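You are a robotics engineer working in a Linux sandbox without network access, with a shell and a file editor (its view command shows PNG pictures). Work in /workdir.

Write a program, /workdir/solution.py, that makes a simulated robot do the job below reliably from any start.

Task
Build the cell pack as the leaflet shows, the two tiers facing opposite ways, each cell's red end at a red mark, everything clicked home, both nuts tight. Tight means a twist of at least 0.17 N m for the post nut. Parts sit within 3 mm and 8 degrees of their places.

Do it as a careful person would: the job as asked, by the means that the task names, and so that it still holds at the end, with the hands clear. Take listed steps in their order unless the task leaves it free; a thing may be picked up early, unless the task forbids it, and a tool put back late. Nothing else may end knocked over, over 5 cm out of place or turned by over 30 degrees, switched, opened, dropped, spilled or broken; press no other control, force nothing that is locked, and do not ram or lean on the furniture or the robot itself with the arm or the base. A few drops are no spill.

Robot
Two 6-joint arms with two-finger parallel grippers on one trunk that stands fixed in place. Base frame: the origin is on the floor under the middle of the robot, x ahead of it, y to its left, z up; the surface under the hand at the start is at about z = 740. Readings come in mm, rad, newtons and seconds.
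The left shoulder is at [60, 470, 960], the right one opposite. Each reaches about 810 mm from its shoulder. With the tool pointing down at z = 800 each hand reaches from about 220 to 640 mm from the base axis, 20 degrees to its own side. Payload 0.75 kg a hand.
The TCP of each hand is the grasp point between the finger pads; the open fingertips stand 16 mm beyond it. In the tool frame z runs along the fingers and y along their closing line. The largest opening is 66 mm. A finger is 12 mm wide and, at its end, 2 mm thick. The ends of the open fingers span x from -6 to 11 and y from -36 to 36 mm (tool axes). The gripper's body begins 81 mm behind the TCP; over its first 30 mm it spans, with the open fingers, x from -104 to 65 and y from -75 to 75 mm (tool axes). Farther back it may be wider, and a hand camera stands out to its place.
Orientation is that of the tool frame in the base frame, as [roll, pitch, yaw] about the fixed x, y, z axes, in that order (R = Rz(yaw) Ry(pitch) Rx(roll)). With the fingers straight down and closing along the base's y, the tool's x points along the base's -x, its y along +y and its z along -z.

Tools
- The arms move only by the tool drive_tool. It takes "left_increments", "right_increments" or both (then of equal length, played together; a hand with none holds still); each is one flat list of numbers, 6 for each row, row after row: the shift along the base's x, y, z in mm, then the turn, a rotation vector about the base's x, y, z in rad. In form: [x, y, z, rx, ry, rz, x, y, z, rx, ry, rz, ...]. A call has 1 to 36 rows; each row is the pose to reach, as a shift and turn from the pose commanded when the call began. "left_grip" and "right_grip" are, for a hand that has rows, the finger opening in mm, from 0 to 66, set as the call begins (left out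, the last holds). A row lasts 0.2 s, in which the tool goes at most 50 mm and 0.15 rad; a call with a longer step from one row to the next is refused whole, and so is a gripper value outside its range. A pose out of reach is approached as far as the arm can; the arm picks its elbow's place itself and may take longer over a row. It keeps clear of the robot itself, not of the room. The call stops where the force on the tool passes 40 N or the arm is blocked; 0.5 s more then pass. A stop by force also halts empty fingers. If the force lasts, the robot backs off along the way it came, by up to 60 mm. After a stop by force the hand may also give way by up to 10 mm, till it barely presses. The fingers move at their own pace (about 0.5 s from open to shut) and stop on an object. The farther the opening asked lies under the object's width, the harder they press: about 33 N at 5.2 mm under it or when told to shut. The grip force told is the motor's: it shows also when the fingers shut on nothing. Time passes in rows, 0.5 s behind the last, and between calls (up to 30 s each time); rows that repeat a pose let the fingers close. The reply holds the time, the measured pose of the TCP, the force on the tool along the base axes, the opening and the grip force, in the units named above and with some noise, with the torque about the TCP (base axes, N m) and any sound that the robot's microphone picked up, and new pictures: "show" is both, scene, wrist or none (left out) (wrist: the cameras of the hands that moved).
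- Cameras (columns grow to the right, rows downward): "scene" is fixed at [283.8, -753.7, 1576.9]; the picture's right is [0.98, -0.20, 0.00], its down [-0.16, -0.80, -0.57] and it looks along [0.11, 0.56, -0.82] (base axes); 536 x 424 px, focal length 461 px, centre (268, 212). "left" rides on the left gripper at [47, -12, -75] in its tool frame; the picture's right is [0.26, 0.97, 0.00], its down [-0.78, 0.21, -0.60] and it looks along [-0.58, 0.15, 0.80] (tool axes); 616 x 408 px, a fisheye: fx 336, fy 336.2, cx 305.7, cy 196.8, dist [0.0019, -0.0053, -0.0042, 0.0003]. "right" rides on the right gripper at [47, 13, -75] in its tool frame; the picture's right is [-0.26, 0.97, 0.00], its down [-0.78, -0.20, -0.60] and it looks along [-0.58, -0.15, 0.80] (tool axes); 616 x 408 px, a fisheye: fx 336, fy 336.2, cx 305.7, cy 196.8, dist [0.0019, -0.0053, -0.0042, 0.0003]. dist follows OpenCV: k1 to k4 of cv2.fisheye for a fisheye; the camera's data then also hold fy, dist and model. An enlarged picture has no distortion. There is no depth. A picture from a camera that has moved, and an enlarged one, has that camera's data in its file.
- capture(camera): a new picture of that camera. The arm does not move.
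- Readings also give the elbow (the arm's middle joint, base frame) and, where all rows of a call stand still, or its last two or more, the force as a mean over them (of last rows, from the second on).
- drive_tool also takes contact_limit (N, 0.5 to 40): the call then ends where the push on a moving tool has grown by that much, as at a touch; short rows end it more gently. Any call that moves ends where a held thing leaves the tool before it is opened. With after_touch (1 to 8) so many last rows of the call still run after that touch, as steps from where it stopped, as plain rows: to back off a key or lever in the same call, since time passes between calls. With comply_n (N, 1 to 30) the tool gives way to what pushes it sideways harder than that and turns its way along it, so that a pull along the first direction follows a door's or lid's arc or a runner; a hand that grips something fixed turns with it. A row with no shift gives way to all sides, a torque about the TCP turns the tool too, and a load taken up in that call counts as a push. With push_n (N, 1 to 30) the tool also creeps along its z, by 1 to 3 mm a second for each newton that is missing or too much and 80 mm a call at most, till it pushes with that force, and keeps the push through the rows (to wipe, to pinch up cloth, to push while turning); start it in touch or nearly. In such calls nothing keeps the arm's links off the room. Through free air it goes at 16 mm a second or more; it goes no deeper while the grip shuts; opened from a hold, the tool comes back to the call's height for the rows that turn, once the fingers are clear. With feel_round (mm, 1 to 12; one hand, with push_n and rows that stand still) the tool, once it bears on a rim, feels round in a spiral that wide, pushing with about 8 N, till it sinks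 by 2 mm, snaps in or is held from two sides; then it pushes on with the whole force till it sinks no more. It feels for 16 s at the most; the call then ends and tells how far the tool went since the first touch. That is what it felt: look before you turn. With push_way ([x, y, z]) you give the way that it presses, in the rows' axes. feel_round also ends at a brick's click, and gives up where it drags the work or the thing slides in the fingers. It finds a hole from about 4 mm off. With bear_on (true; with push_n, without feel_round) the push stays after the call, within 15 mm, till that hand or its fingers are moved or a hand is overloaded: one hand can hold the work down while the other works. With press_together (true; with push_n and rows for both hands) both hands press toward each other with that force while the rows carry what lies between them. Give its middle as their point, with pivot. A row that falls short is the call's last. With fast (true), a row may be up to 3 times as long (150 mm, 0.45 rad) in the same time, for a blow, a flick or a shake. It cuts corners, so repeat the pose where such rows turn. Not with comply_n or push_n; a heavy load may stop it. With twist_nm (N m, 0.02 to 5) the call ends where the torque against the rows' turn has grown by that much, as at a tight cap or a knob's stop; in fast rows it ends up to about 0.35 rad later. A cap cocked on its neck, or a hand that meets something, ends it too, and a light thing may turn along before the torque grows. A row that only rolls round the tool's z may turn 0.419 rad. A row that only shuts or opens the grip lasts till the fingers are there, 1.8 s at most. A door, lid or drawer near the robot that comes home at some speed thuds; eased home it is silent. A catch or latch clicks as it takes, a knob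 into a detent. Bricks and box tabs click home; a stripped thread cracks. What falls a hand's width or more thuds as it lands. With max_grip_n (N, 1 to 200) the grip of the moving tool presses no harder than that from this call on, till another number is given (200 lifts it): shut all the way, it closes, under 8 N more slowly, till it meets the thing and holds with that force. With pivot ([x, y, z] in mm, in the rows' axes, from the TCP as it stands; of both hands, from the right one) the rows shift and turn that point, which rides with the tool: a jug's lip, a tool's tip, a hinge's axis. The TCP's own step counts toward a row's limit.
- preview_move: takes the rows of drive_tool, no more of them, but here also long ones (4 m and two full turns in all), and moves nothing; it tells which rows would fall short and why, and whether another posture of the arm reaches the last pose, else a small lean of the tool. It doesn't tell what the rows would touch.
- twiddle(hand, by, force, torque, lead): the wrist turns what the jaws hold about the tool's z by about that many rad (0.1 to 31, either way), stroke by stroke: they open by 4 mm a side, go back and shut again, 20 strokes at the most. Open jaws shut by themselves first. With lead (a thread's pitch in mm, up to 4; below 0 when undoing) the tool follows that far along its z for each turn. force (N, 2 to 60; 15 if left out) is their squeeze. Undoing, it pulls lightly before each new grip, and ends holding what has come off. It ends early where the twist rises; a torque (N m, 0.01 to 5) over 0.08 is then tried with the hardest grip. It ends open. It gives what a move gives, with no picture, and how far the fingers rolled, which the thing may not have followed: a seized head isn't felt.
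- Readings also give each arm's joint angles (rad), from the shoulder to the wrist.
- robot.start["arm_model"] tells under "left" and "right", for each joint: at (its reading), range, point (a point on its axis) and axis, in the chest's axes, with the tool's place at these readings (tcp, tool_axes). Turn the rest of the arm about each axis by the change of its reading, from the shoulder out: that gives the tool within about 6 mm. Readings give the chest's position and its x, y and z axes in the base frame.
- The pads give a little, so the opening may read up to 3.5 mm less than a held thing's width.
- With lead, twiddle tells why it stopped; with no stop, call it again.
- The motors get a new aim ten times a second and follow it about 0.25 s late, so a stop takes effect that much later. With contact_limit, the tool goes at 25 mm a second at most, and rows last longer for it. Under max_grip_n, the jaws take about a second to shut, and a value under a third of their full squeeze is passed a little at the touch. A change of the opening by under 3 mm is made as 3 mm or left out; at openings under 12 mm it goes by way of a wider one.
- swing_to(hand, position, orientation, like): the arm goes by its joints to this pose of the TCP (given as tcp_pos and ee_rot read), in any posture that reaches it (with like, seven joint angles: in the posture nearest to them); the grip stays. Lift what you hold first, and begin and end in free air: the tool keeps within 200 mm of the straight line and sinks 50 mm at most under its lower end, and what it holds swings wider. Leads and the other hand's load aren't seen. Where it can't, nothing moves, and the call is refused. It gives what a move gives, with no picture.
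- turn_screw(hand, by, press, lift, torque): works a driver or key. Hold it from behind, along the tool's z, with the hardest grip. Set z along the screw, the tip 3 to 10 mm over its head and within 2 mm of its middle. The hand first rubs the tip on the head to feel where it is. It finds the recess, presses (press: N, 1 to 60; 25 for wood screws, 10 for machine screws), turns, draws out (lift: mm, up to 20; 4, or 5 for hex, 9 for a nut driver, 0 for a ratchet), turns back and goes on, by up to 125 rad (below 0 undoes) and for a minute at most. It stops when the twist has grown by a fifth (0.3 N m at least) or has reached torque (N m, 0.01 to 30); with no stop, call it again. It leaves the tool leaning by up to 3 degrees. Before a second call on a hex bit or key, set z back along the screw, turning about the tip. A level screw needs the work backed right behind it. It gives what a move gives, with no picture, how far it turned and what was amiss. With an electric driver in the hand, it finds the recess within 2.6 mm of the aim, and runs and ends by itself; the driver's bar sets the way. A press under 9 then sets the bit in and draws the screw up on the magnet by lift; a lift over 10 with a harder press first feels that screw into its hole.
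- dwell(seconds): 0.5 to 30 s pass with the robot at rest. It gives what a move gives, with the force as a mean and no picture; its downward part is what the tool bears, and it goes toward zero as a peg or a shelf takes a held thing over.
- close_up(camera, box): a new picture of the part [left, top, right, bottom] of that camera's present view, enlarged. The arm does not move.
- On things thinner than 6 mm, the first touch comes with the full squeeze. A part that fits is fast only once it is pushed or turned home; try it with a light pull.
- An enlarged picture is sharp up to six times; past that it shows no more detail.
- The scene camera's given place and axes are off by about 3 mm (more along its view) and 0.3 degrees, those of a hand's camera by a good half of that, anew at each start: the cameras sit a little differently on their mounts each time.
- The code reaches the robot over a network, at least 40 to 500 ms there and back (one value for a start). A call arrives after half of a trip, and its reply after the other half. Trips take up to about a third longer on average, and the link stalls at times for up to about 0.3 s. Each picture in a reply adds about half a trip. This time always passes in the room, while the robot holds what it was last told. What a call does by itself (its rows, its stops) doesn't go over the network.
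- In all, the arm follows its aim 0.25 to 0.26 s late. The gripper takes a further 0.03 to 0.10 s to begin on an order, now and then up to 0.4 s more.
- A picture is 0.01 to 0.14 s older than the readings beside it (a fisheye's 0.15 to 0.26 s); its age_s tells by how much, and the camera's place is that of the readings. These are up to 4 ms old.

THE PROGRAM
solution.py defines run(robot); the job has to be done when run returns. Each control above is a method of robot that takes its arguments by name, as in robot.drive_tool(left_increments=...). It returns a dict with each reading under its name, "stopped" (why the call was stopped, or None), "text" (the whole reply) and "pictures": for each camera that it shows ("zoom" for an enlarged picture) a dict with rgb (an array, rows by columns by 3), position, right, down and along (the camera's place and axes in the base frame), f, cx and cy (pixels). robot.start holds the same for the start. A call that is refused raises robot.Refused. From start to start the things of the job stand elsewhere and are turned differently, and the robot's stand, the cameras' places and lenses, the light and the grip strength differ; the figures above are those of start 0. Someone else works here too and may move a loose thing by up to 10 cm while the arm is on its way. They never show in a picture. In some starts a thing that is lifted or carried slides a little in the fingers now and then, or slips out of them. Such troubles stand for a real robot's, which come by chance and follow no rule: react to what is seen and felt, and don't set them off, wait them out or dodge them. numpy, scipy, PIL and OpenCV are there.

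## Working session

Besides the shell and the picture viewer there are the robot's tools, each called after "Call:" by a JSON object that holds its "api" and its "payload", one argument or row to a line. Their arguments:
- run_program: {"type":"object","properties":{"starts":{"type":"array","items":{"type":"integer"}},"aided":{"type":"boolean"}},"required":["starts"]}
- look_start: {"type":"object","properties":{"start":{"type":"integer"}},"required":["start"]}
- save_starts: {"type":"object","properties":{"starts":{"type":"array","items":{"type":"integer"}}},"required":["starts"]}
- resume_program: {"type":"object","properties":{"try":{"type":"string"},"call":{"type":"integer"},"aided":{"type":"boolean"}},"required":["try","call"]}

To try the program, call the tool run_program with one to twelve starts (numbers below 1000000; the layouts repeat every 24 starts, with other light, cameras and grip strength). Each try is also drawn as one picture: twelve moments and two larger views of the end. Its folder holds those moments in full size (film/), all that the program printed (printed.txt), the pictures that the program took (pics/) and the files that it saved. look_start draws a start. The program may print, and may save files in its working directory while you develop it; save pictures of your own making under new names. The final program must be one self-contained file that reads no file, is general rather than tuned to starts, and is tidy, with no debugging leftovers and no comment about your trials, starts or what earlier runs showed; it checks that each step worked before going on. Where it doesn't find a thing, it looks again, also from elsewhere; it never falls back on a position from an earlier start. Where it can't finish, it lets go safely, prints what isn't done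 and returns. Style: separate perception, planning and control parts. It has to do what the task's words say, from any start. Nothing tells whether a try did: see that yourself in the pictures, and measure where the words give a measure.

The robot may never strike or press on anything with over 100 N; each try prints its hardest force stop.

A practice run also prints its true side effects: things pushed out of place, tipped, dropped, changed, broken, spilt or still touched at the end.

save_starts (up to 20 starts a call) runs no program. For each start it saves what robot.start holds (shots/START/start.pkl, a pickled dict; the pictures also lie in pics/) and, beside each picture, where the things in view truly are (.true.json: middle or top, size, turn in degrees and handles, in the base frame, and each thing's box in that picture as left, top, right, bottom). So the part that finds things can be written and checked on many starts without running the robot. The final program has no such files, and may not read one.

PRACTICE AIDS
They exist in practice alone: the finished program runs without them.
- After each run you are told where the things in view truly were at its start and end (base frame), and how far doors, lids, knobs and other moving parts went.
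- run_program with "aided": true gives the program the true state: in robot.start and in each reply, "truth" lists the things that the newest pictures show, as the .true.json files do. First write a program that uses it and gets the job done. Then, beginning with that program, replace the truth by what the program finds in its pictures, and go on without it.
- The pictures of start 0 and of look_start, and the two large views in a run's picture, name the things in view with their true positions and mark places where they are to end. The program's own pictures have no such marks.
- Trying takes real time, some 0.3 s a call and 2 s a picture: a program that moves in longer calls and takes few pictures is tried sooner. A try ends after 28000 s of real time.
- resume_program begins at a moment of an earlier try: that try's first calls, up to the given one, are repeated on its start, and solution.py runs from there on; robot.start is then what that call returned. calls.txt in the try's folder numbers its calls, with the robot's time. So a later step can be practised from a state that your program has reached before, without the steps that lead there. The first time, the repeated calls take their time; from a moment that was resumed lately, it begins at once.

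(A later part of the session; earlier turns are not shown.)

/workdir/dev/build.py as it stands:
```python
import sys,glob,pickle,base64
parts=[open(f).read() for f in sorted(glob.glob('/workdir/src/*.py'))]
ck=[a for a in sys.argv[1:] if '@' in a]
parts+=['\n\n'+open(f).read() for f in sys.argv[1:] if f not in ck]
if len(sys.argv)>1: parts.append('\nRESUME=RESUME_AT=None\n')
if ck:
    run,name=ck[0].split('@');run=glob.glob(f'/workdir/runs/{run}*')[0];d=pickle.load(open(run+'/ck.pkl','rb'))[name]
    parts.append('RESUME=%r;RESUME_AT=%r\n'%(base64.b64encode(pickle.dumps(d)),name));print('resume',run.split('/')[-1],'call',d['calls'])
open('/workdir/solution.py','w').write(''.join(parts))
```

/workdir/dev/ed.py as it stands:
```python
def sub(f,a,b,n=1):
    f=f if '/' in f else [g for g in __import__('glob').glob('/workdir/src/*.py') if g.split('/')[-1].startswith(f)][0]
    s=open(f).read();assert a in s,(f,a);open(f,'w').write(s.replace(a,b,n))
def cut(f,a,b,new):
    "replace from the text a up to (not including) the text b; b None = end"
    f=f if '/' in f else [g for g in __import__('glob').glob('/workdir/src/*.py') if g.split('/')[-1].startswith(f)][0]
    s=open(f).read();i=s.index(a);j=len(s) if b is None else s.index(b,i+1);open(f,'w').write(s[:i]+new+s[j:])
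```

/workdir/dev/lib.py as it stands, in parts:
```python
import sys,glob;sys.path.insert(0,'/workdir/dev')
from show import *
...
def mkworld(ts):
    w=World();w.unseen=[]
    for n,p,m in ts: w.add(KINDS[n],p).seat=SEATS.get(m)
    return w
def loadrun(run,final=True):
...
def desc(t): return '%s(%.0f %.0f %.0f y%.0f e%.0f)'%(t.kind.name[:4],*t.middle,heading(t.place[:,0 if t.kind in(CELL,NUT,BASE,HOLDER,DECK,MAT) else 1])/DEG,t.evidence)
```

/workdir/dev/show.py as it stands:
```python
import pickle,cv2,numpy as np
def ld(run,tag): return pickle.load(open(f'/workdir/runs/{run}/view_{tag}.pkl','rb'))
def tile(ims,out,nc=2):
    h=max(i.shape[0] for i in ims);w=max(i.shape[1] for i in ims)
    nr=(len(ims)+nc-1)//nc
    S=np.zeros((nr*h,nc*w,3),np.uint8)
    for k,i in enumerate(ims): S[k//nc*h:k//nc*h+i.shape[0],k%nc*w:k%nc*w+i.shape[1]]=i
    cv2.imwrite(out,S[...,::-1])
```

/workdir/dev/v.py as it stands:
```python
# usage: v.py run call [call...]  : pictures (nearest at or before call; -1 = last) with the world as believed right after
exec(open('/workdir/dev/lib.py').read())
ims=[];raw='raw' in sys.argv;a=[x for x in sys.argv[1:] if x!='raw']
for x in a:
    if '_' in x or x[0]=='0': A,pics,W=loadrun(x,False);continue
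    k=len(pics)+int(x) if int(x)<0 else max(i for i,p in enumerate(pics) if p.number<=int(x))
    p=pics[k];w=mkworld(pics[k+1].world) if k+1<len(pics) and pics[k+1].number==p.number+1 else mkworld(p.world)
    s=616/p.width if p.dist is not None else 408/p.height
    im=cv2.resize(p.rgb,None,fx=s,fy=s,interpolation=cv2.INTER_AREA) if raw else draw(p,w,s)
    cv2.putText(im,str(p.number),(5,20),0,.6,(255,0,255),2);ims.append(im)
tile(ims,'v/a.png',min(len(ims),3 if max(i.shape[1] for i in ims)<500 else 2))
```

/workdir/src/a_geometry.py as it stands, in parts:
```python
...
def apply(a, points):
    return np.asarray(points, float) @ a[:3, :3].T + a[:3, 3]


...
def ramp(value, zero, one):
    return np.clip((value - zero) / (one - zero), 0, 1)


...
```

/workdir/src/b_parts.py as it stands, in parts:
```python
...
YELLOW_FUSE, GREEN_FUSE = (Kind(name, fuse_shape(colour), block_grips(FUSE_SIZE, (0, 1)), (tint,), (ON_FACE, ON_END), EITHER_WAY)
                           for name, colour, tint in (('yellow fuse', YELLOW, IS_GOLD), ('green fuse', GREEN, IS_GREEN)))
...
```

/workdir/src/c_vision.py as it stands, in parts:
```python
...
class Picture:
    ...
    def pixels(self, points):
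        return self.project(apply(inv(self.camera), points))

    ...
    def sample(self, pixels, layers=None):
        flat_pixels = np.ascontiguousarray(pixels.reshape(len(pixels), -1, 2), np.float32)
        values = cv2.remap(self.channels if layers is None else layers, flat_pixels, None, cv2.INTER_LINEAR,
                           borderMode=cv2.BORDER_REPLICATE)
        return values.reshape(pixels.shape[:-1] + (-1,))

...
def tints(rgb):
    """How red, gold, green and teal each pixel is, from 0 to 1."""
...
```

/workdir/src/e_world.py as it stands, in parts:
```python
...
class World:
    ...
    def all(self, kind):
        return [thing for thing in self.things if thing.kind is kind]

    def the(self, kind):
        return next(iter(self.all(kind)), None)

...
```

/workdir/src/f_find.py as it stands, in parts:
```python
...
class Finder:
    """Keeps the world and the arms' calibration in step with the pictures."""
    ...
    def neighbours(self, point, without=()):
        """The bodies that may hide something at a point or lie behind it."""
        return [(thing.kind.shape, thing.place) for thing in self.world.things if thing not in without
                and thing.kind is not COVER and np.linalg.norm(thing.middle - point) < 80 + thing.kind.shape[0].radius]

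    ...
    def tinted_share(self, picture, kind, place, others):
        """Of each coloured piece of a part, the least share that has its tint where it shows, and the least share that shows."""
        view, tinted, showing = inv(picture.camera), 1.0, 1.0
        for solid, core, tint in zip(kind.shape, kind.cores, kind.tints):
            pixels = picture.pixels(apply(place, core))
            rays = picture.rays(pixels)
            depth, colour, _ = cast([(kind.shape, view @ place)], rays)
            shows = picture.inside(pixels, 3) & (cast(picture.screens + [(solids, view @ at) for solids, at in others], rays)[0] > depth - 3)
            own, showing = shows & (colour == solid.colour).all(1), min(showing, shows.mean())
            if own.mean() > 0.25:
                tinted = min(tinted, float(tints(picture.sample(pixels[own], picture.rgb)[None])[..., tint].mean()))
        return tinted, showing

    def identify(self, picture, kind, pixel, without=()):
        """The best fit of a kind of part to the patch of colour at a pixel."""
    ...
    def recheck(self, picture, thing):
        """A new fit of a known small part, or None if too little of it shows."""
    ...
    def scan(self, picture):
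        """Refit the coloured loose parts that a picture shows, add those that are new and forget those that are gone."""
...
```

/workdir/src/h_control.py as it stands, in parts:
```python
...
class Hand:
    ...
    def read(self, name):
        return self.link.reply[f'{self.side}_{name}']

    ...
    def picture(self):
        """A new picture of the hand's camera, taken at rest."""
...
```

```bash
cd /workdir; python3 dev/v.py 035 -1 -2; sed -n 1,400p src/c_vision.py
```

```text
# =====================================================================================
# Perception: pictures, and fitting the parts' shapes to them
# =====================================================================================

class Picture:
    """One picture with its lens, the best known pose of its `camera`, and the `screens` that hide a part of it."""

    def __init__(self, data):
        self.rgb, self.screens = data['rgb'], []
        self.height, self.width = self.rgb.shape[:2]
        self.focal = np.array([data['f'], data.get('fy', data['f'])], float)
        self.centre = np.array([data['cx'], data['cy']], float) - 0.5
        self.dist = np.array(data['dist']) if data.get('model') == 'fisheye' else None
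        axes = np.array([data['right'], data['down'], data['along']]).T
        self.camera = pose(data['position'], Rotation.from_matrix(axes).as_matrix())
        self._channels = None

    def _bent(self, angle):
        return angle * np.polyval(np.r_[self.dist[::-1], 1], angle ** 2)

    def project(self, points):
        """Pixels of points that are given in the camera's frame."""
        if self.dist is None:
            return points[..., :2] / np.maximum(points[..., 2:], 1e-3) * self.focal + self.centre
        off = np.maximum(np.linalg.norm(points[..., :2], axis=-1, keepdims=True), 1e-9)
        angle = np.minimum(np.arctan2(off, points[..., 2:]), 1.5)
        return points[..., :2] / off * self._bent(angle) * self.focal + self.centre

    def rays(self, pixels):
        """Unit rays through pixels, in the camera's frame."""
        plane = (np.asarray(pixels, float) - self.centre) / self.focal
        if self.dist is None:
            return unit(np.concatenate([plane, np.ones_like(plane[..., :1])], -1))
        bent = np.maximum(np.linalg.norm(plane, axis=-1, keepdims=True), 1e-9)
        angle = bent
        for _ in range(4):
            angle = angle + bent - self._bent(angle)
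        return np.concatenate([plane / bent * np.sin(angle), np.cos(angle)], -1)

    def pixels(self, points):
        return self.project(apply(inv(self.camera), points))

    def on_level(self, pixels, z):
        """Where the rays through pixels meet the level z."""
        rays = self.rays(pixels) @ self.camera[:3, :3].T
        return self.camera[:3, 3] + rays * (z - self.camera[2, 3]) / np.minimum(rays[..., 2:], -1e-3)

    def inside(self, pixels, border=0):
        return ((pixels >= border) & (pixels <= np.array([self.width, self.height]) - 1 - border)).all(-1)

    @property
    def channels(self):
        """Brightness, red against green, and yellow against blue."""
        if self._channels is None:
            self._channels = opponent(cv2.GaussianBlur(self.rgb.astype(np.float32), (0, 0), 0.7))
        return self._channels

    def sample(self, pixels, layers=None):
        flat_pixels = np.ascontiguousarray(pixels.reshape(len(pixels), -1, 2), np.float32)
        values = cv2.remap(self.channels if layers is None else layers, flat_pixels, None, cv2.INTER_LINEAR,
                           borderMode=cv2.BORDER_REPLICATE)
        return values.reshape(pixels.shape[:-1] + (-1,))

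    def clear(self, pixels, others=()):
        """Whether pixels lie in the picture, beside the screens and beside other (solids, pose) pairs."""
        bodies = self.screens + [(solids, inv(self.camera) @ place) for solids, place in others]
        return self.inside(pixels) & np.isinf(cast(bodies, self.rays(pixels.reshape(-1, 2)))[0]).reshape(pixels.shape[:-1])

    def scale(self, point):
        """Pixels for each mm at a point."""
        return self.focal[0] / np.linalg.norm(point - self.camera[:3, 3])

    def silhouette(self, solids, place, margin):
        """A mask of the pixels on a shape or within a margin (mm) of it."""
        mask = np.zeros((self.height, self.width), np.uint8)
        for solid in solids:
            ends = solid.edges[:, :2]
            points = apply(place, np.linspace(ends[:, 0], ends[:, 1], int(solid.radius / 12) + 2).reshape(-1, 3))
            points = points[(points - self.camera[:3, 3]) @ self.camera[:3, 2] > 10]
            if len(points):
                outline = cv2.convexHull(np.clip(self.pixels(points), -2000, 3000).round().astype(np.int32))
                cv2.fillConvexPoly(mask, outline, 1)
                if margin:
                    cv2.polylines(mask, [outline], True, 1, int(2 * margin * self.scale(points.mean(0))) + 1)
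        return mask > 0


def opponent(rgb):
    r, g, b = np.moveaxis(np.asarray(rgb, np.float32), -1, 0)
    return np.stack([(r + g + b) / 3, r - g, (r + g) / 2 - b], -1)


def tints(rgb):
    """How red, gold, green and teal each pixel is, from 0 to 1."""
    hue, saturation, value = cv2.split(cv2.cvtColor(np.asarray(rgb, np.float32) / 255, cv2.COLOR_RGB2HSV))
    saturation, wood = saturation * (1 + ramp(value, 0.93, 1)), 0.25 * ramp(hue, 50, 42)
    return ramp(value, 0.1, 0.18)[..., None] * np.stack([
        ramp(np.abs(wrap(hue + 3, 360)), 24, 16) * ramp(saturation, 0.2, 0.4),
        ramp(np.abs(hue - 51), 17, 12) * ramp(saturation - wood, 0.25, 0.4),
        ramp(np.abs(hue - 134), 32, 22) * ramp(saturation, 0.12, 0.3),
        ramp(np.abs(hue - 184), 18, 12) * ramp(saturation, 0.25, 0.42)], -1).astype(np.float32)


def cast(bodies, rays):
    """For rays from the camera: the depth, colour and normal of the nearest of (solids, pose) pairs."""
    depth = np.full(len(rays), np.inf)
    colour = np.tile(np.array(GROUND, float), (len(rays), 1))
    normal = np.zeros((len(rays), 3))
    for solids, place in bodies:
        origin, local = inv(place)[:3, 3], rays @ place[:3, :3]
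        for solid in solids:
            towards = solid.middle - origin
            near = np.flatnonzero(towards @ towards - (local @ towards) ** 2 < solid.radius ** 2)
            if len(near):
                far, facing = solid.hit(origin, local[near])
                nearer = far < depth[near]
                chosen = near[nearer]
                depth[chosen], colour[chosen] = far[nearer], solid.colour
                normal[chosen] = facing[nearer] @ place[:3, :3].T
    return depth, colour, normal


def visible_edges(picture, solids, place, others=(), spacing=7.0):
    """Points on the edges of a shape that show in a picture.

    `place` and the poses in `others` are in the camera's frame. Returns the points (shape's frame),
    the edges' normals in the picture and the change of colour that is expected across them.
    """
    edges = np.concatenate([solid.edges for solid in solids if solid.traced])
    sight = edges[:, 0] - inv(place)[:3, 3]
    front = np.einsum('ij,ikj->ik', sight, edges[:, 2:]) < 0
    sharp = np.einsum('ij,ij->i', edges[:, 2], edges[:, 3]) < 0.5
    edges = edges[(front[:, 0] != front[:, 1]) | (sharp & front[:, 0])]
    ends = apply(place, edges[:, :2])
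    length = np.linalg.norm(np.diff(picture.project(ends), axis=1)[:, 0], axis=1)
    counts = np.where((length > 2.5) & (ends[:, :, 2].min(1) > 5), np.clip(length / spacing, 1, 60), 0).astype(int)
    which = np.repeat(np.arange(len(edges)), counts)
    part = (np.arange(len(which)) - np.repeat(np.cumsum(counts) - counts, counts) + 0.5) / counts[which]
    along = edges[which, 1] - edges[which, 0]
    points = edges[which, 0] + along * part[:, None]
    pixels = picture.project(apply(place, points))
    keep = picture.inside(pixels, 4)
    points, pixels, along = points[keep], pixels[keep], along[keep]
    tangent = unit(picture.project(apply(place, points + 0.1 * unit(along))) - pixels)
    normal = np.stack([-tangent[:, 1], tangent[:, 0]], 1)
    probes = np.concatenate([pixels + side * normal for side in (-0.8, 0.8, -3, 3)])
    depth, colour, facing = (v.reshape((4, len(points)) + v.shape[1:])
                             for v in cast([(solids, place), *others], picture.rays(probes)))
    own = np.linalg.norm(apply(place, points), axis=1)
    change = opponent(colour[1]) - opponent(colour[0])
    distinct = (np.abs(change).sum(1) > 1) | (np.einsum('ij,ij->i', facing[0], facing[1]) < 0.7)
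    hidden = (colour == FINGER).all(2).any(0) | (np.maximum(depth[0], depth[1]) < own - 1) \
        | (np.abs(depth[:2] - own).min(0) > 0.012 * own + 1)
    keep = distinct & ~hidden
    return points[keep], normal[keep], change[keep]


def match_edges(picture, pixels, normal, change, reach):
    """How far along its normal each edge point really lies (pixels), and how clearly it shows (0 to 1)."""
    steps = np.arange(-np.ceil(reach) - 2, np.ceil(reach) + 3)
    tangent = np.stack([normal[:, 1], -normal[:, 0]], 1)
    grid = pixels[:, None, None] + steps[:, None, None] * normal[:, None, None] \
        + np.array([-2, 0, 2])[:, None] * tangent[:, None, None]
    profile = picture.sample(grid).mean(2)
    slope = (profile[:, 2:] - profile[:, :-2]) / 2
    tinted = np.linalg.norm(change[:, 1:], axis=1) > 45
    signed = np.abs(change[:, 0]) > 70
    by_light = np.where(signed[:, None], slope[..., 0] * np.sign(change[:, :1]), np.abs(slope[..., 0]))
    by_light = by_light - np.linalg.norm(slope[..., 1:], axis=-1)
    strength = np.where(tinted[:, None], np.einsum('ijk,ik->ij', slope[..., 1:], unit(change[:, 1:])), by_light)
    left, middle, right = strength[:, :-2], strength[:, 1:-1], strength[:, 2:]
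    clarity = np.where((middle >= left) & (middle > right) & (middle > 1.5), middle / (middle + 8), 0)
    best = (clarity * np.exp(-0.7 * (steps[2:-2] / reach) ** 2)).argmax(1)
    left, middle, right, clarity = (v[np.arange(len(best)), best] for v in (left, middle, right, clarity))
    offset = steps[2:-2][best] + 0.5 * (left - right) / np.minimum(left - 2 * middle + right, -1e-6)
    return np.where(clarity > 0, offset, 0), clarity, tinted


class Fit:
    """A fitted pose, how much of the expected outline was found, and the pose's information matrix."""

    def __init__(self, place, share=0.0, count=0, information=None):
        self.place, self.share, self.count = place, share, count
        self.information = np.zeros((6, 6)) if information is None else information


def fit_shape(pictures, solids, place, spread, others=(), reach=4.0, spacing=7.0, axes=np.eye(3)):
    """Move a shape till its edges lie on those in the pictures.

    `spread` is how far the guess `place` may be off (six standard deviations, along and about `axes`),
    `reach` how far the search for edges begins (mm).
    """
    guess, prior = place, np.kron(np.eye(2), axes) / np.square(spread) @ np.kron(np.eye(2), axes).T
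    result = Fit(place)
    for stage in (1.0, 0.7, 0.4, 0.2, 0.1):
        found = []
        for picture in pictures:
            view = inv(picture.camera)
            points, normal, change = visible_edges(picture, solids, view @ place,
                                                   [(s, view @ p) for s, p in others] + picture.screens, spacing)
            if len(points):
                seen = apply(view @ place, points)
                scale = picture.focal[0] / np.median(np.linalg.norm(seen, axis=1))
                pixels, limit = picture.project(seen), max(2.5, reach * stage * scale)
                offset, clarity, tinted = match_edges(picture, pixels, normal, change, limit)
                found.append((picture, points, normal, (pixels * normal).sum(1) + offset,
                              clarity * np.where(tinted, 1, 0.4), np.where(tinted, 1, 0.4), limit))
        if not found:
            return Fit(guess)
        for inner in range(4):
            matrix, vector, good, total, count = np.zeros((6, 6)), np.zeros(6), 0.0, 0.0, 0
            for picture, points, normal, target, weight, worth, limit in found:
                world = apply(place, points)
                pixels = picture.pixels(world)
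                rate = np.stack([((picture.pixels(world + 0.01 * e) - pixels) * normal).sum(1) for e in np.eye(3)], 1)
                rate = np.hstack([rate, np.cross(world - place[:3, 3], rate)]) / 0.01
                miss = target - (pixels * normal).sum(1)
                trust = weight / (1 + (miss / max(0.8, limit / (2 + inner))) ** 2) ** 2 / 4
                matrix += rate.T @ (rate * trust[:, None])
                vector += rate.T @ (trust * miss)
                close = (np.abs(miss) < 1.5) & (weight > 0)
                good, total, count = good + worth[close].sum(), total + worth.sum(), count + int(close.sum())
            place = nudge(place, np.linalg.solve(matrix + prior, vector + prior @ between(place, guess)))
        result = Fit(place, good / total, count, matrix)
    return result


def search_shape(picture, solids, place, level, size, reach, yaws, step, others=()):
    """Slide and turn a shape on its level till its colours match the picture's best. Returns the match and the pose.

    `size` is half the shape's extent and `reach` how far it may slide (both along x and y). `others` are left out of the picture.
    """
    def grid(half):
        xs, ys = (np.arange(-n, n + 1) * step for n in np.ceil(np.array(half) / step))
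        return np.stack(np.broadcast_arrays(xs[:, None] + place[0, 3], ys + place[1, 3], level), -1)

    def looks(rgb, known):
        light = rgb.mean(-1)
        light = (light - np.median(light[known])) / 250 if known.any() else 0 * light
        return (np.dstack([tints(rgb), light]) * known[..., None]).astype(np.float32)

    def correlate(a, b):
        return sum(cv2.matchTemplate(a[..., k], b[..., k], cv2.TM_CCORR) for k in range(a.shape[2]))

    view, window = inv(picture.camera), grid(size)
    pixels = picture.pixels(grid(np.add(size, reach)))
    known = picture.clear(pixels, others)
    seen = looks(picture.sample(pixels, picture.rgb).astype(np.float32), known)
    energy = correlate((seen ** 2).sum(-1, keepdims=True), np.ones(window.shape[:2] + (1,), np.float32))
    rays, best = unit(apply(view, window).reshape(-1, 3)), (-1.0, place)
    for yaw in yaws:
        turned = nudge(place, np.r_[0, 0, 0, 0, 0, yaw])
        drawn = looks(cast([(solids, view @ turned)], rays)[1].reshape(window.shape), np.ones(window.shape[:2], bool))
        match = correlate(seen, drawn) / np.sqrt((np.maximum(energy, 0) + 0.3 * (drawn ** 2).sum()) * (drawn ** 2).sum() + 1e-6)
        at = np.unravel_index(match.argmax(), match.shape)
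        if match[at] > best[0]:
            best = float(match[at]), shift(*((at - (np.array(match.shape) - 1) / 2) * step)) @ turned
    return best


def crisp_edges(picture):
    """For each pixel the slope of the logarithm of its warm light, at a fine scale and at a coarse one."""
    light = np.log(picture.rgb.astype(np.float32) @ np.float32([0.65, 0.35, 0]) + 20)
    return np.dstack([cv2.GaussianBlur(light, (0, 0), blur) for blur in (0.8, 2.4)])


def edge_field(picture, shown, grid):
    """On a level grid, how crisp an edge the picture has and its doubled angle, as a vector; and how well each point shows."""
    pixels = picture.pixels(grid)
    known = picture.inside(pixels, 4) & (picture.sample(pixels, shown.astype(np.float32))[..., 0] > 0.99)
    down, across = np.gradient(picture.sample(pixels, crisp_edges(picture)), axis=(0, 1))
    fine, coarse = np.moveaxis(down ** 2 + across ** 2, -1, 0)
    noise = 6 * np.median(fine[known]) if known.any() else 1.0
    crisp = np.maximum(fine - coarse, 0) / (fine + noise) / (fine + 1e-12)
    field = np.dstack([down[..., 0] ** 2 - across[..., 0] ** 2, 2 * down[..., 0] * across[..., 0]]) * crisp[..., None]
    worth = known * ramp(np.linalg.norm(grid - picture.camera[:3, 3], axis=-1), 450, 250)
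    return (field * worth[..., None]).astype(np.float32), worth.astype(np.float32)


def outline_template(sizes, yaw, step):
    """The edge field of a rectangle."""
    half = int(np.hypot(*sizes) / 2 / step) + 3
    points = np.stack(np.mgrid[-half:half + 1, -half:half + 1], -1) * step @ turns(2, yaw)[:2, :2]
    beyond = np.abs(points) - np.array(sizes) / 2 + 0.5
    sides = np.exp(-(beyond / 1.5) ** 2) * (beyond[..., ::-1] < 0)
    sides /= np.sqrt(sides.sum((0, 1)))
    weight = (sides[..., 0] - sides[..., 1]) / sides.sum()
    return (weight[..., None] * [np.cos(2 * yaw), np.sin(2 * yaw)]).astype(np.float32)
```

View /workdir/v/a.png

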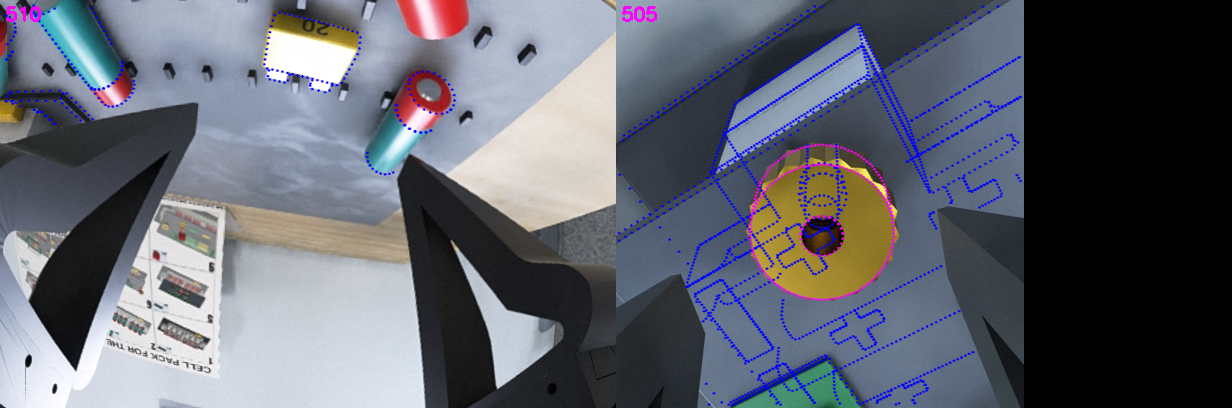

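```bash
cd /workdir; cat > /tmp/e.py <<'E'
import sys;sys.path.insert(0,'/workdir/dev')
from ed import *
sub('f',"""            own, showing = shows & (colour == solid.colour).all(1), min(showing, shows.mean())
            if own.mean() > 0.25:
                tinted = min(tinted, float(tints(picture.sample(pixels[own], picture.rgb)[None])[..., tint].mean()))
""","""            own, showing = shows & (colour == solid.colour).all(1), min(showing, shows.mean())
            if own.mean() > 0.25:
                rgb = picture.sample(pixels[own], picture.rgb)
                glare = (rgb[:, :2].min(1) > 245) * 0.6
                tinted = min(tinted, float(np.maximum(tints(rgb[None])[0, :, tint], glare).mean()))
""")
E
python3 /tmp/e.py; cat > /tmp/t.py <<'E'
exec(open('/workdir/dev/lib.py').read())
A,pics,W=loadrun('035',False);p=pics[-1];W=mkworld(p.world);F=Finder(W,list(A.values()));t=W.the(YELLOW_FUSE)
print(F.tinted_share(p,t.kind,t.place,F.neighbours(t.middle,[t])));f=F.recheck(p,t);print(f.share,f.count)
print(p.sample(p.pixels(apply(t.place,t.kind.cores[0]))[::12],p.rgb))
E
python3 /tmp/t.py | tr '\n' ' '; python3 dev/build.py dev/hooks.py dev/x6.py 035@'right nut'
```

```text
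(0.6928426334318124, 1.0) 0.792852820754319 62 [[255 255 255]  [255 255 255]  [254 254 254]  [254 253 249]  [255 255 255]  [255 255 252]  [254 254 254]  [253 253 252]  [255 255 253]] resume 035_start9 call 505
```

Call:
{"api": "resume_program", "payload": {
  "try": "035_start9",
  "call": 505,
  "aided": false
}}

```text
start 9: the program ran to its end; ended at 1045 s after 5 calls; force stops 0; side effects: none; picture: runs/036_start9/film.png
truly, at the start (base frame, mm): pack base middle [528.0, -42.0, 782.0], turned -89.0 degrees; upper cell holder middle [526.0, 228.0, 761.0], turned 91.0 degrees; fuse deck middle [535.0, -312.0, 767.0], turned -89.0 degrees; lithium cell middle [381.0, 95.0, 759.0], turned -132.0 degrees; lithium cell middle [377.0, 169.0, 759.0], turned -89.0 degrees; lithium cell middle [262.0, 222.0, 749.0], turned 132.0 degrees; lithium cell middle [316.0, 274.0, 759.0], turned -57.0 degrees; lithium cell middle [319.0, 414.0, 749.0], turned -89.0 degrees; lithium cell middle [408.0, 303.0, 759.0], turned 91.0 degrees; lithium cell middle [384.0, -219.0, 759.0], turned 91.0 degrees; lithium cell middle [384.0, -257.0, 759.0], turned -89.0 degrees; lithium cell middle [385.0, -295.0, 759.0], turned -89.0 degrees; lithium cell middle [386.0, -333.0, 759.0], turned -89.0 degrees; lithium cell middle [386.0, -371.0, 759.0], turned 91.0 degrees; lithium cell middle [449.0, -440.0, 759.0], turned 162.0 degrees; post nut middle [409.0, -63.0, 758.0], turned -30.0 degrees
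truly, at the end (base frame, mm): pack base middle [484.0, 3.0, 782.0], turned -87.0 degrees; upper cell holder middle [487.0, 4.0, 791.0], turned 93.0 degrees; fuse deck middle [487.0, 4.0, 812.0], turned -87.0 degrees; lithium cell middle [381.0, 95.0, 759.0], turned -132.0 degrees; lithium cell middle [377.0, 169.0, 759.0], turned -89.0 degrees; lithium cell middle [262.0, 222.0, 749.0], turned 132.0 degrees; lithium cell middle [316.0, 274.0, 759.0], turned -57.0 degrees; lithium cell middle [319.0, 414.0, 749.0], turned -89.0 degrees; lithium cell middle [408.0, 303.0, 759.0], turned 91.0 degrees; lithium cell middle [384.0, -219.0, 759.0], turned 91.0 degrees; lithium cell middle [384.0, -257.0, 759.0], turned -89.0 degrees; lithium cell middle [385.0, -295.0, 759.0], turned -89.0 degrees; lithium cell middle [386.0, -333.0, 759.0], turned -89.0 degrees; lithium cell middle [386.0, -371.0, 759.0], turned 91.0 degrees; lithium cell middle [449.0, -440.0, 759.0], turned 162.0 degrees; post nut middle [482.0, 102.0, 816.0], turned 139.0 degrees
failed the yellow fuse is not where it was
```

```bash
cd /workdir; cut -c7-200 runs/036*/log.txt | grep -v 'checkp\|unstead' | tail -90
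```

```text
c505 approach l yell(377 258 754 y-97 e66) cost 2.01 tilts 38 53 w 28.80 40.80 to yellow fuse
```

```bash
cd /workdir; cat > /tmp/t.py <<'E'
exec(open('/workdir/dev/lib.py').read())
A,pics,W=loadrun('036',False);p=pics[-1];W=mkworld(p.world);F=Finder(W,list(A.values()));t=W.the(YELLOW_FUSE)
print(F.tinted_share(p,t.kind,t.place,F.neighbours(t.middle,[t])));f=F.recheck(p,t);print(f.share,f.count)
print(p.sample(p.pixels(apply(t.place,t.kind.cores[0]))[::6],p.rgb))
F.scan(p);print([desc(x) for x in W.things if x.kind is YELLOW_FUSE],t in W.things)
E
python3 /tmp/t.py | tr '\n' ' '; python3 dev/v.py 036 -1 raw
```

```text
(0.22163505121222082, 1.0) 0.2803534505040062 63 [[245 243 244]  [243 240 242]  [244 241 243]  [244 241 242]  [243 241 241]  [241 239 237]  [239 236 231]  [243 240 242]  [242 240 241]  [241 239 237]  [239 236 231]  [244 239 240]  [244 239 242]  [243 240 241]  [241 240 241]  [242 239 240]  [242 240 238]  [238 236 229]] [] False 
```

```bash
cd /workdir; cat > /tmp/e.py <<'E'
import sys;sys.path.insert(0,'/workdir/dev')
from ed import *
sub('f',"""glare = (rgb[:, :2].min(1) > 245) * 0.6""","""glare = 0.7 * ramp(rgb[:, :2].min(1) / max(np.quantile(picture.rgb[::4, ::4, :2].min(2), 0.998), 200), 0.8, 0.9)""")
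E
python3 /tmp/e.py;python3 /tmp/t.py | head -2|cut -c1-100;python3 dev/build.py dev/hooks.py dev/x6.py 035@'right nut'
```

```text
(0.7565407115895794, 1.0)
0.8952663232267549 62
resume 035_start9 call 505
```

Call:
{"api": "resume_program", "payload": {
  "try": "035_start9",
  "call": 505,
  "aided": false
}}

```text
start 9: the program ran to its end; ended at 1388 s after 190 calls; force stops 0; side effects: none; picture: runs/037_start9/film.png
truly, at the start (base frame, mm): pack base middle [528.0, -42.0, 782.0], turned -89.0 degrees; upper cell holder middle [526.0, 228.0, 761.0], turned 91.0 degrees; fuse deck middle [535.0, -312.0, 767.0], turned -89.0 degrees; lithium cell middle [381.0, 95.0, 759.0], turned -132.0 degrees; lithium cell middle [377.0, 169.0, 759.0], turned -89.0 degrees; lithium cell middle [262.0, 222.0, 749.0], turned 132.0 degrees; lithium cell middle [316.0, 274.0, 759.0], turned -57.0 degrees; lithium cell middle [319.0, 414.0, 749.0], turned -89.0 degrees; lithium cell middle [408.0, 303.0, 759.0], turned 91.0 degrees; lithium cell middle [384.0, -219.0, 759.0], turned 91.0 degrees; lithium cell middle [384.0, -257.0, 759.0], turned -89.0 degrees; lithium cell middle [385.0, -295.0, 759.0], turned -89.0 degrees; lithium cell middle [386.0, -333.0, 759.0], turned -89.0 degrees; lithium cell middle [386.0, -371.0, 759.0], turned 91.0 degrees; lithium cell middle [449.0, -440.0, 759.0], turned 162.0 degrees; post nut middle [409.0, -63.0, 758.0], turned -30.0 degrees
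truly, at the end (base frame, mm): pack base middle [484.0, 3.0, 782.0], turned -87.0 degrees; upper cell holder middle [487.0, 4.0, 791.0], turned 93.0 degrees; fuse deck middle [488.0, 4.0, 812.0], turned -87.0 degrees; lithium cell middle [381.0, 95.0, 759.0], turned -132.0 degrees; lithium cell middle [377.0, 169.0, 759.0], turned -89.0 degrees; lithium cell middle [262.0, 222.0, 749.0], turned 132.0 degrees; lithium cell middle [316.0, 274.0, 759.0], turned -57.0 degrees; lithium cell middle [319.0, 414.0, 749.0], turned -89.0 degrees; lithium cell middle [408.0, 303.0, 759.0], turned 91.0 degrees; lithium cell middle [384.0, -219.0, 759.0], turned 91.0 degrees; lithium cell middle [384.0, -257.0, 759.0], turned -89.0 degrees; lithium cell middle [385.0, -295.0, 759.0], turned -89.0 degrees; lithium cell middle [386.0, -333.0, 759.0], turned -89.0 degrees; lithium cell middle [386.0, -371.0, 759.0], turned 91.0 degrees; lithium cell middle [449.0, -440.0, 759.0], turned 162.0 degrees; post nut middle [482.0, 102.0, 816.0], turned 139.0 degrees
```

```bash
cd /workdir; cut -c7-200 runs/037*/log.txt | grep -v 'checkp\|unstead' | tail -90
```

```text
c533   align 3.25 -> 0.34 in 7, above 10.1
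c534   sink 15.12 [ -1.3    2.54 -11.46] F [-7.1, 11.2, 5.7]
c534   entered 0.95 10.16 entry 11.50
c537   lowered 0.81 8.71
c539   press 6 [-0.43  0.33 -2.35] after [-0.49  0.31 -2.34]
c539   pressed 0.40 6.37
c541   press 10 [ 0.06  0.24 -1.46] after [-0.13  0.14 -1.46]
c541   pressed 0.35 4.91
c543   press 14 [ 0.23  0.14 -0.05] after [ 0.06  0.01 -0.06]
c543   pressed 0.32 4.86
c545   text ['heard: snap']
c545   press 18 [-0.06  0.28 -2.26] after [-0.11  0.02 -4.54]
c545   pressed 0.42 0.31
c546   released yell(489 24 833 y92 e58) in pack [-0.15 18.92 71.81 -0.62  0.55 -0.75] gap 38.90
c549   pack True [-0.15 -0.13  0.21 -0.06  0.25 -0.07] [490.21   4.19 750.45]
c550   seated yellow fuse 1.00 137 [-0.18  0.04  0.24 -0.67  0.19 -0.51]
c550 approach r gree(371 -121 754 y-90 e67) cost 3.09 tilts 30 60 w 28.80 40.80 to green fuse
c556   measure green fuse 1.00 237 [-0.01  0.16  0.05  0.32 -0.37  0.07]
c556   seen [ 0.86  0.54  0.13  0.21 -0.16 -0.19] ok
c558   grasp miss [-0.22  1.08  0.01  0.05  0.21  0.17] gap 27.70 32.90
c565   held 0.80 99 [ 0.01 -0.16 -0.09  0.28 -0.3   0.67]
c566   pack True [0.19 0.07 0.31 0.12 0.2  0.23] [490.41   4.26 750.76]
c569   held 0.87 112 [-0.04  0.02  0.03 -0.09 -0.06 -0.04]
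c570   pack True [-0.02  0.16 -0.09  0.01 -0.08  0.06] [490.39   4.41 750.68]
c574   align 1.40 -> 0.23 in 4, above 8.0
c575   sink 12.97 [ -0.7   -1.32 -10.31] F [-7.7, -12.8, 6.6]
c575   entered 0.07 9.15 entry 11.50
c578   lowered 0.71 5.81
c580   press 6 [-0.17 -0.12  0.  ] after [-0.01 -0.28 -0.08]
c580   pressed 0.43 5.73
c582   press 10 [-0.16 -0.01 -2.61] after [ 0.17 -0.21 -4.02]
c582   pressed 0.38 1.70
c584   press 14 [-0.18  0.17 -0.2 ] after [ 0.15  0.02 -0.28]
c584   pressed 0.56 1.42
c585   text ['heard: snap']
c586   press 18 [-0.27  0.33 -1.64] after [-0.15  0.06 -1.66]
c586   pressed 0.43 -0.24
c587   released gree(493 -14 833 y93 e66) in pack [  0.49 -18.77  71.26   0.14   0.9    0.23] gap 38.20
c590   pack True [ 0.03 -0.09  0.13 -0.11  0.09 -0.02] [490.42   4.32 750.8 ]
c591   seated green fuse 1.00 91 [-0.07 -0.03 -0.27 -0.23  0.29  0.03]
c591 approach l cove(282 25 751 y-90 e0) cost 3.48 tilts 45 45 w 40.20 52.20 to [ 345.9 -108.   790. ]
c597   measure cover 0.81 144 [ 0.56 -1.6  -0.42  1.34 -0.61  0.65]
c597   seen [ 0.56 -1.6  -0.42  1.34 -0.61  0.65] ok
c599   grasp miss [-1.3  -1.6   0.97 -0.37  0.01 -0.24] gap 39.70 16.50
c607   held 0.96 124 [ 1.42  0.19 -1.01 -0.21 -1.89 -0.37]
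c609   sink 10.52 [-0.15 -0.06 -4.73] F [-0.6, 2.1, 7.2]
c611   released cove(367 -109 790 y-162 e0) in pack [-149.45 -105.41   37.29   70.25   66.45   67.67] gap 52.70
c613 approach r cove(367 -109 790 y-162 e0) cost 1.59 tilts 30 60 w 20.00 32.00 to cover
c619   measure cover 0.99 87 [ 0.03  0.12  1.73  0.45  0.86 -0.11]
c619   seen [ 0.03  0.12  1.73  0.45  0.86 -0.11] ok
c623   grasp miss [1.68 0.52 2.31 0.23 0.   0.27] gap 19.90 16.00
c630   held 0.89 72 [ 0.19  0.23  0.11 -0.21  0.18  0.31]
c631   pack True [ 1.1   0.03  0.04  0.03 -0.52  0.1 ] [491.52   4.36 750.84]
c634   held 0.89 72 [ 0.19  0.1   0.05 -0.21  0.54  0.02]
c635   pack True [ 0.01 -0.14  0.19  0.02 -0.11 -0.27] [491.53   4.21 751.03]
c638   align 1.56 -> 0.12 in 3, above 7.9
c639   sink 12.91 [ -1.33  -1.6  -12.62] F [-7.7, -4.5, 5.3]
c639   entered 0.68 9.19 entry 13.90
c642   lowered 0.72 1.90
c644   press 6 [ 0.03 -0.37 -0.39] after [-0.03 -0.81  0.06]
c644   pressed 0.73 1.96
c646   press 10 [ 0.24 -0.23 -1.18] after [ 0.16 -0.06  0.  ]
c646   pressed 0.91 1.97
c648   press 14 [-0.28 -0.26 -1.3 ] after [-0.01  0.25 -0.2 ]
c648   pressed 0.97 1.77
c650   press 18 [ 0.44 -0.8  -5.25] after [ 0.54 -0.91 -4.73]
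c650   pressed 2.04 -2.96
c651   released cove(492 3 826 y92 e0) in pack [ 1.11 -1.25 54.64 -0.21 -1.01 -0.72] gap 30.00
c654   pack True [-0.08  0.23 -0.12 -0.04  0.06  0.13] [491.45   4.44 750.91]
c655   seated cover 0.84 141 [ 0.01 -0.04  1.42  0.05  0.19 -0.35]
c655 approach r plug(444 -195 756 y-60 e43) cost 2.48 tilts 22 68 w 16.60 28.60 to plug
c660   measure plug 0.90 152 [-0.33  0.01  0.25  0.24  0.3   0.13]
c660   seen [-0.14 -0.53  0.12 -0.51 -0.07 -0.13] ok
c662   grasp miss [-0.79  0.94 -1.56  0.03 -0.07  0.36] gap 15.80 32.80
c669   held 0.98 114 [ 0.34  0.25 -0.38  0.39 -0.42  0.16]
c670   pack True [-0.95  0.03 -0.15  0.01  0.24 -0.19] [490.5    4.47 750.76]
c673   held 0.97 112 [-0.34 -0.09  0.43 -0.42 -1.16 -0.24]
c674   pack True [ 0.3  -0.21  0.06 -0.1  -0.19 -0.18] [490.8    4.26 750.82]
c682   align 1.70 -> 1.06 in 8, above 9.0
c683   sink 14.04 [-0.86 -1.42 -9.64] F [-4.5, -4.9, 7.2]
c683   entered 0.98 8.40 entry 9.00
c686   lowered 0.96 8.01
c688   press 6 [-1.28  0.02 -6.28] after [-1.01 -0.08 -5.94]
c688   pressed 0.08 2.07
c689   text ['heard: snap']
c690   press 10 [-0.21  0.41 -1.53] after [-0.17  0.17 -1.48]
c690   pressed 0.30 0.59
c691   released plug(465 -52 830 y93 e44) in pack [-28.27 -55.82  69.19  -0.12  -0.17   0.09] gap 26.90
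c694   pack True [-0.14  0.42 -0.13  0.1   0.09  0.12] [490.66   4.68 750.69]
c695   seated plug 1.00 109 [-0.05 -0.25  0.36  0.    0.34 -0.03]
```

```bash
cd /workdir; ls v | head -50; python3 dev/v.py 037 641 655 695 raw
```

```text
a.png
b.png
c.png
sheet0.png
sheet1.png
sheet2.png
sheet3.png
```

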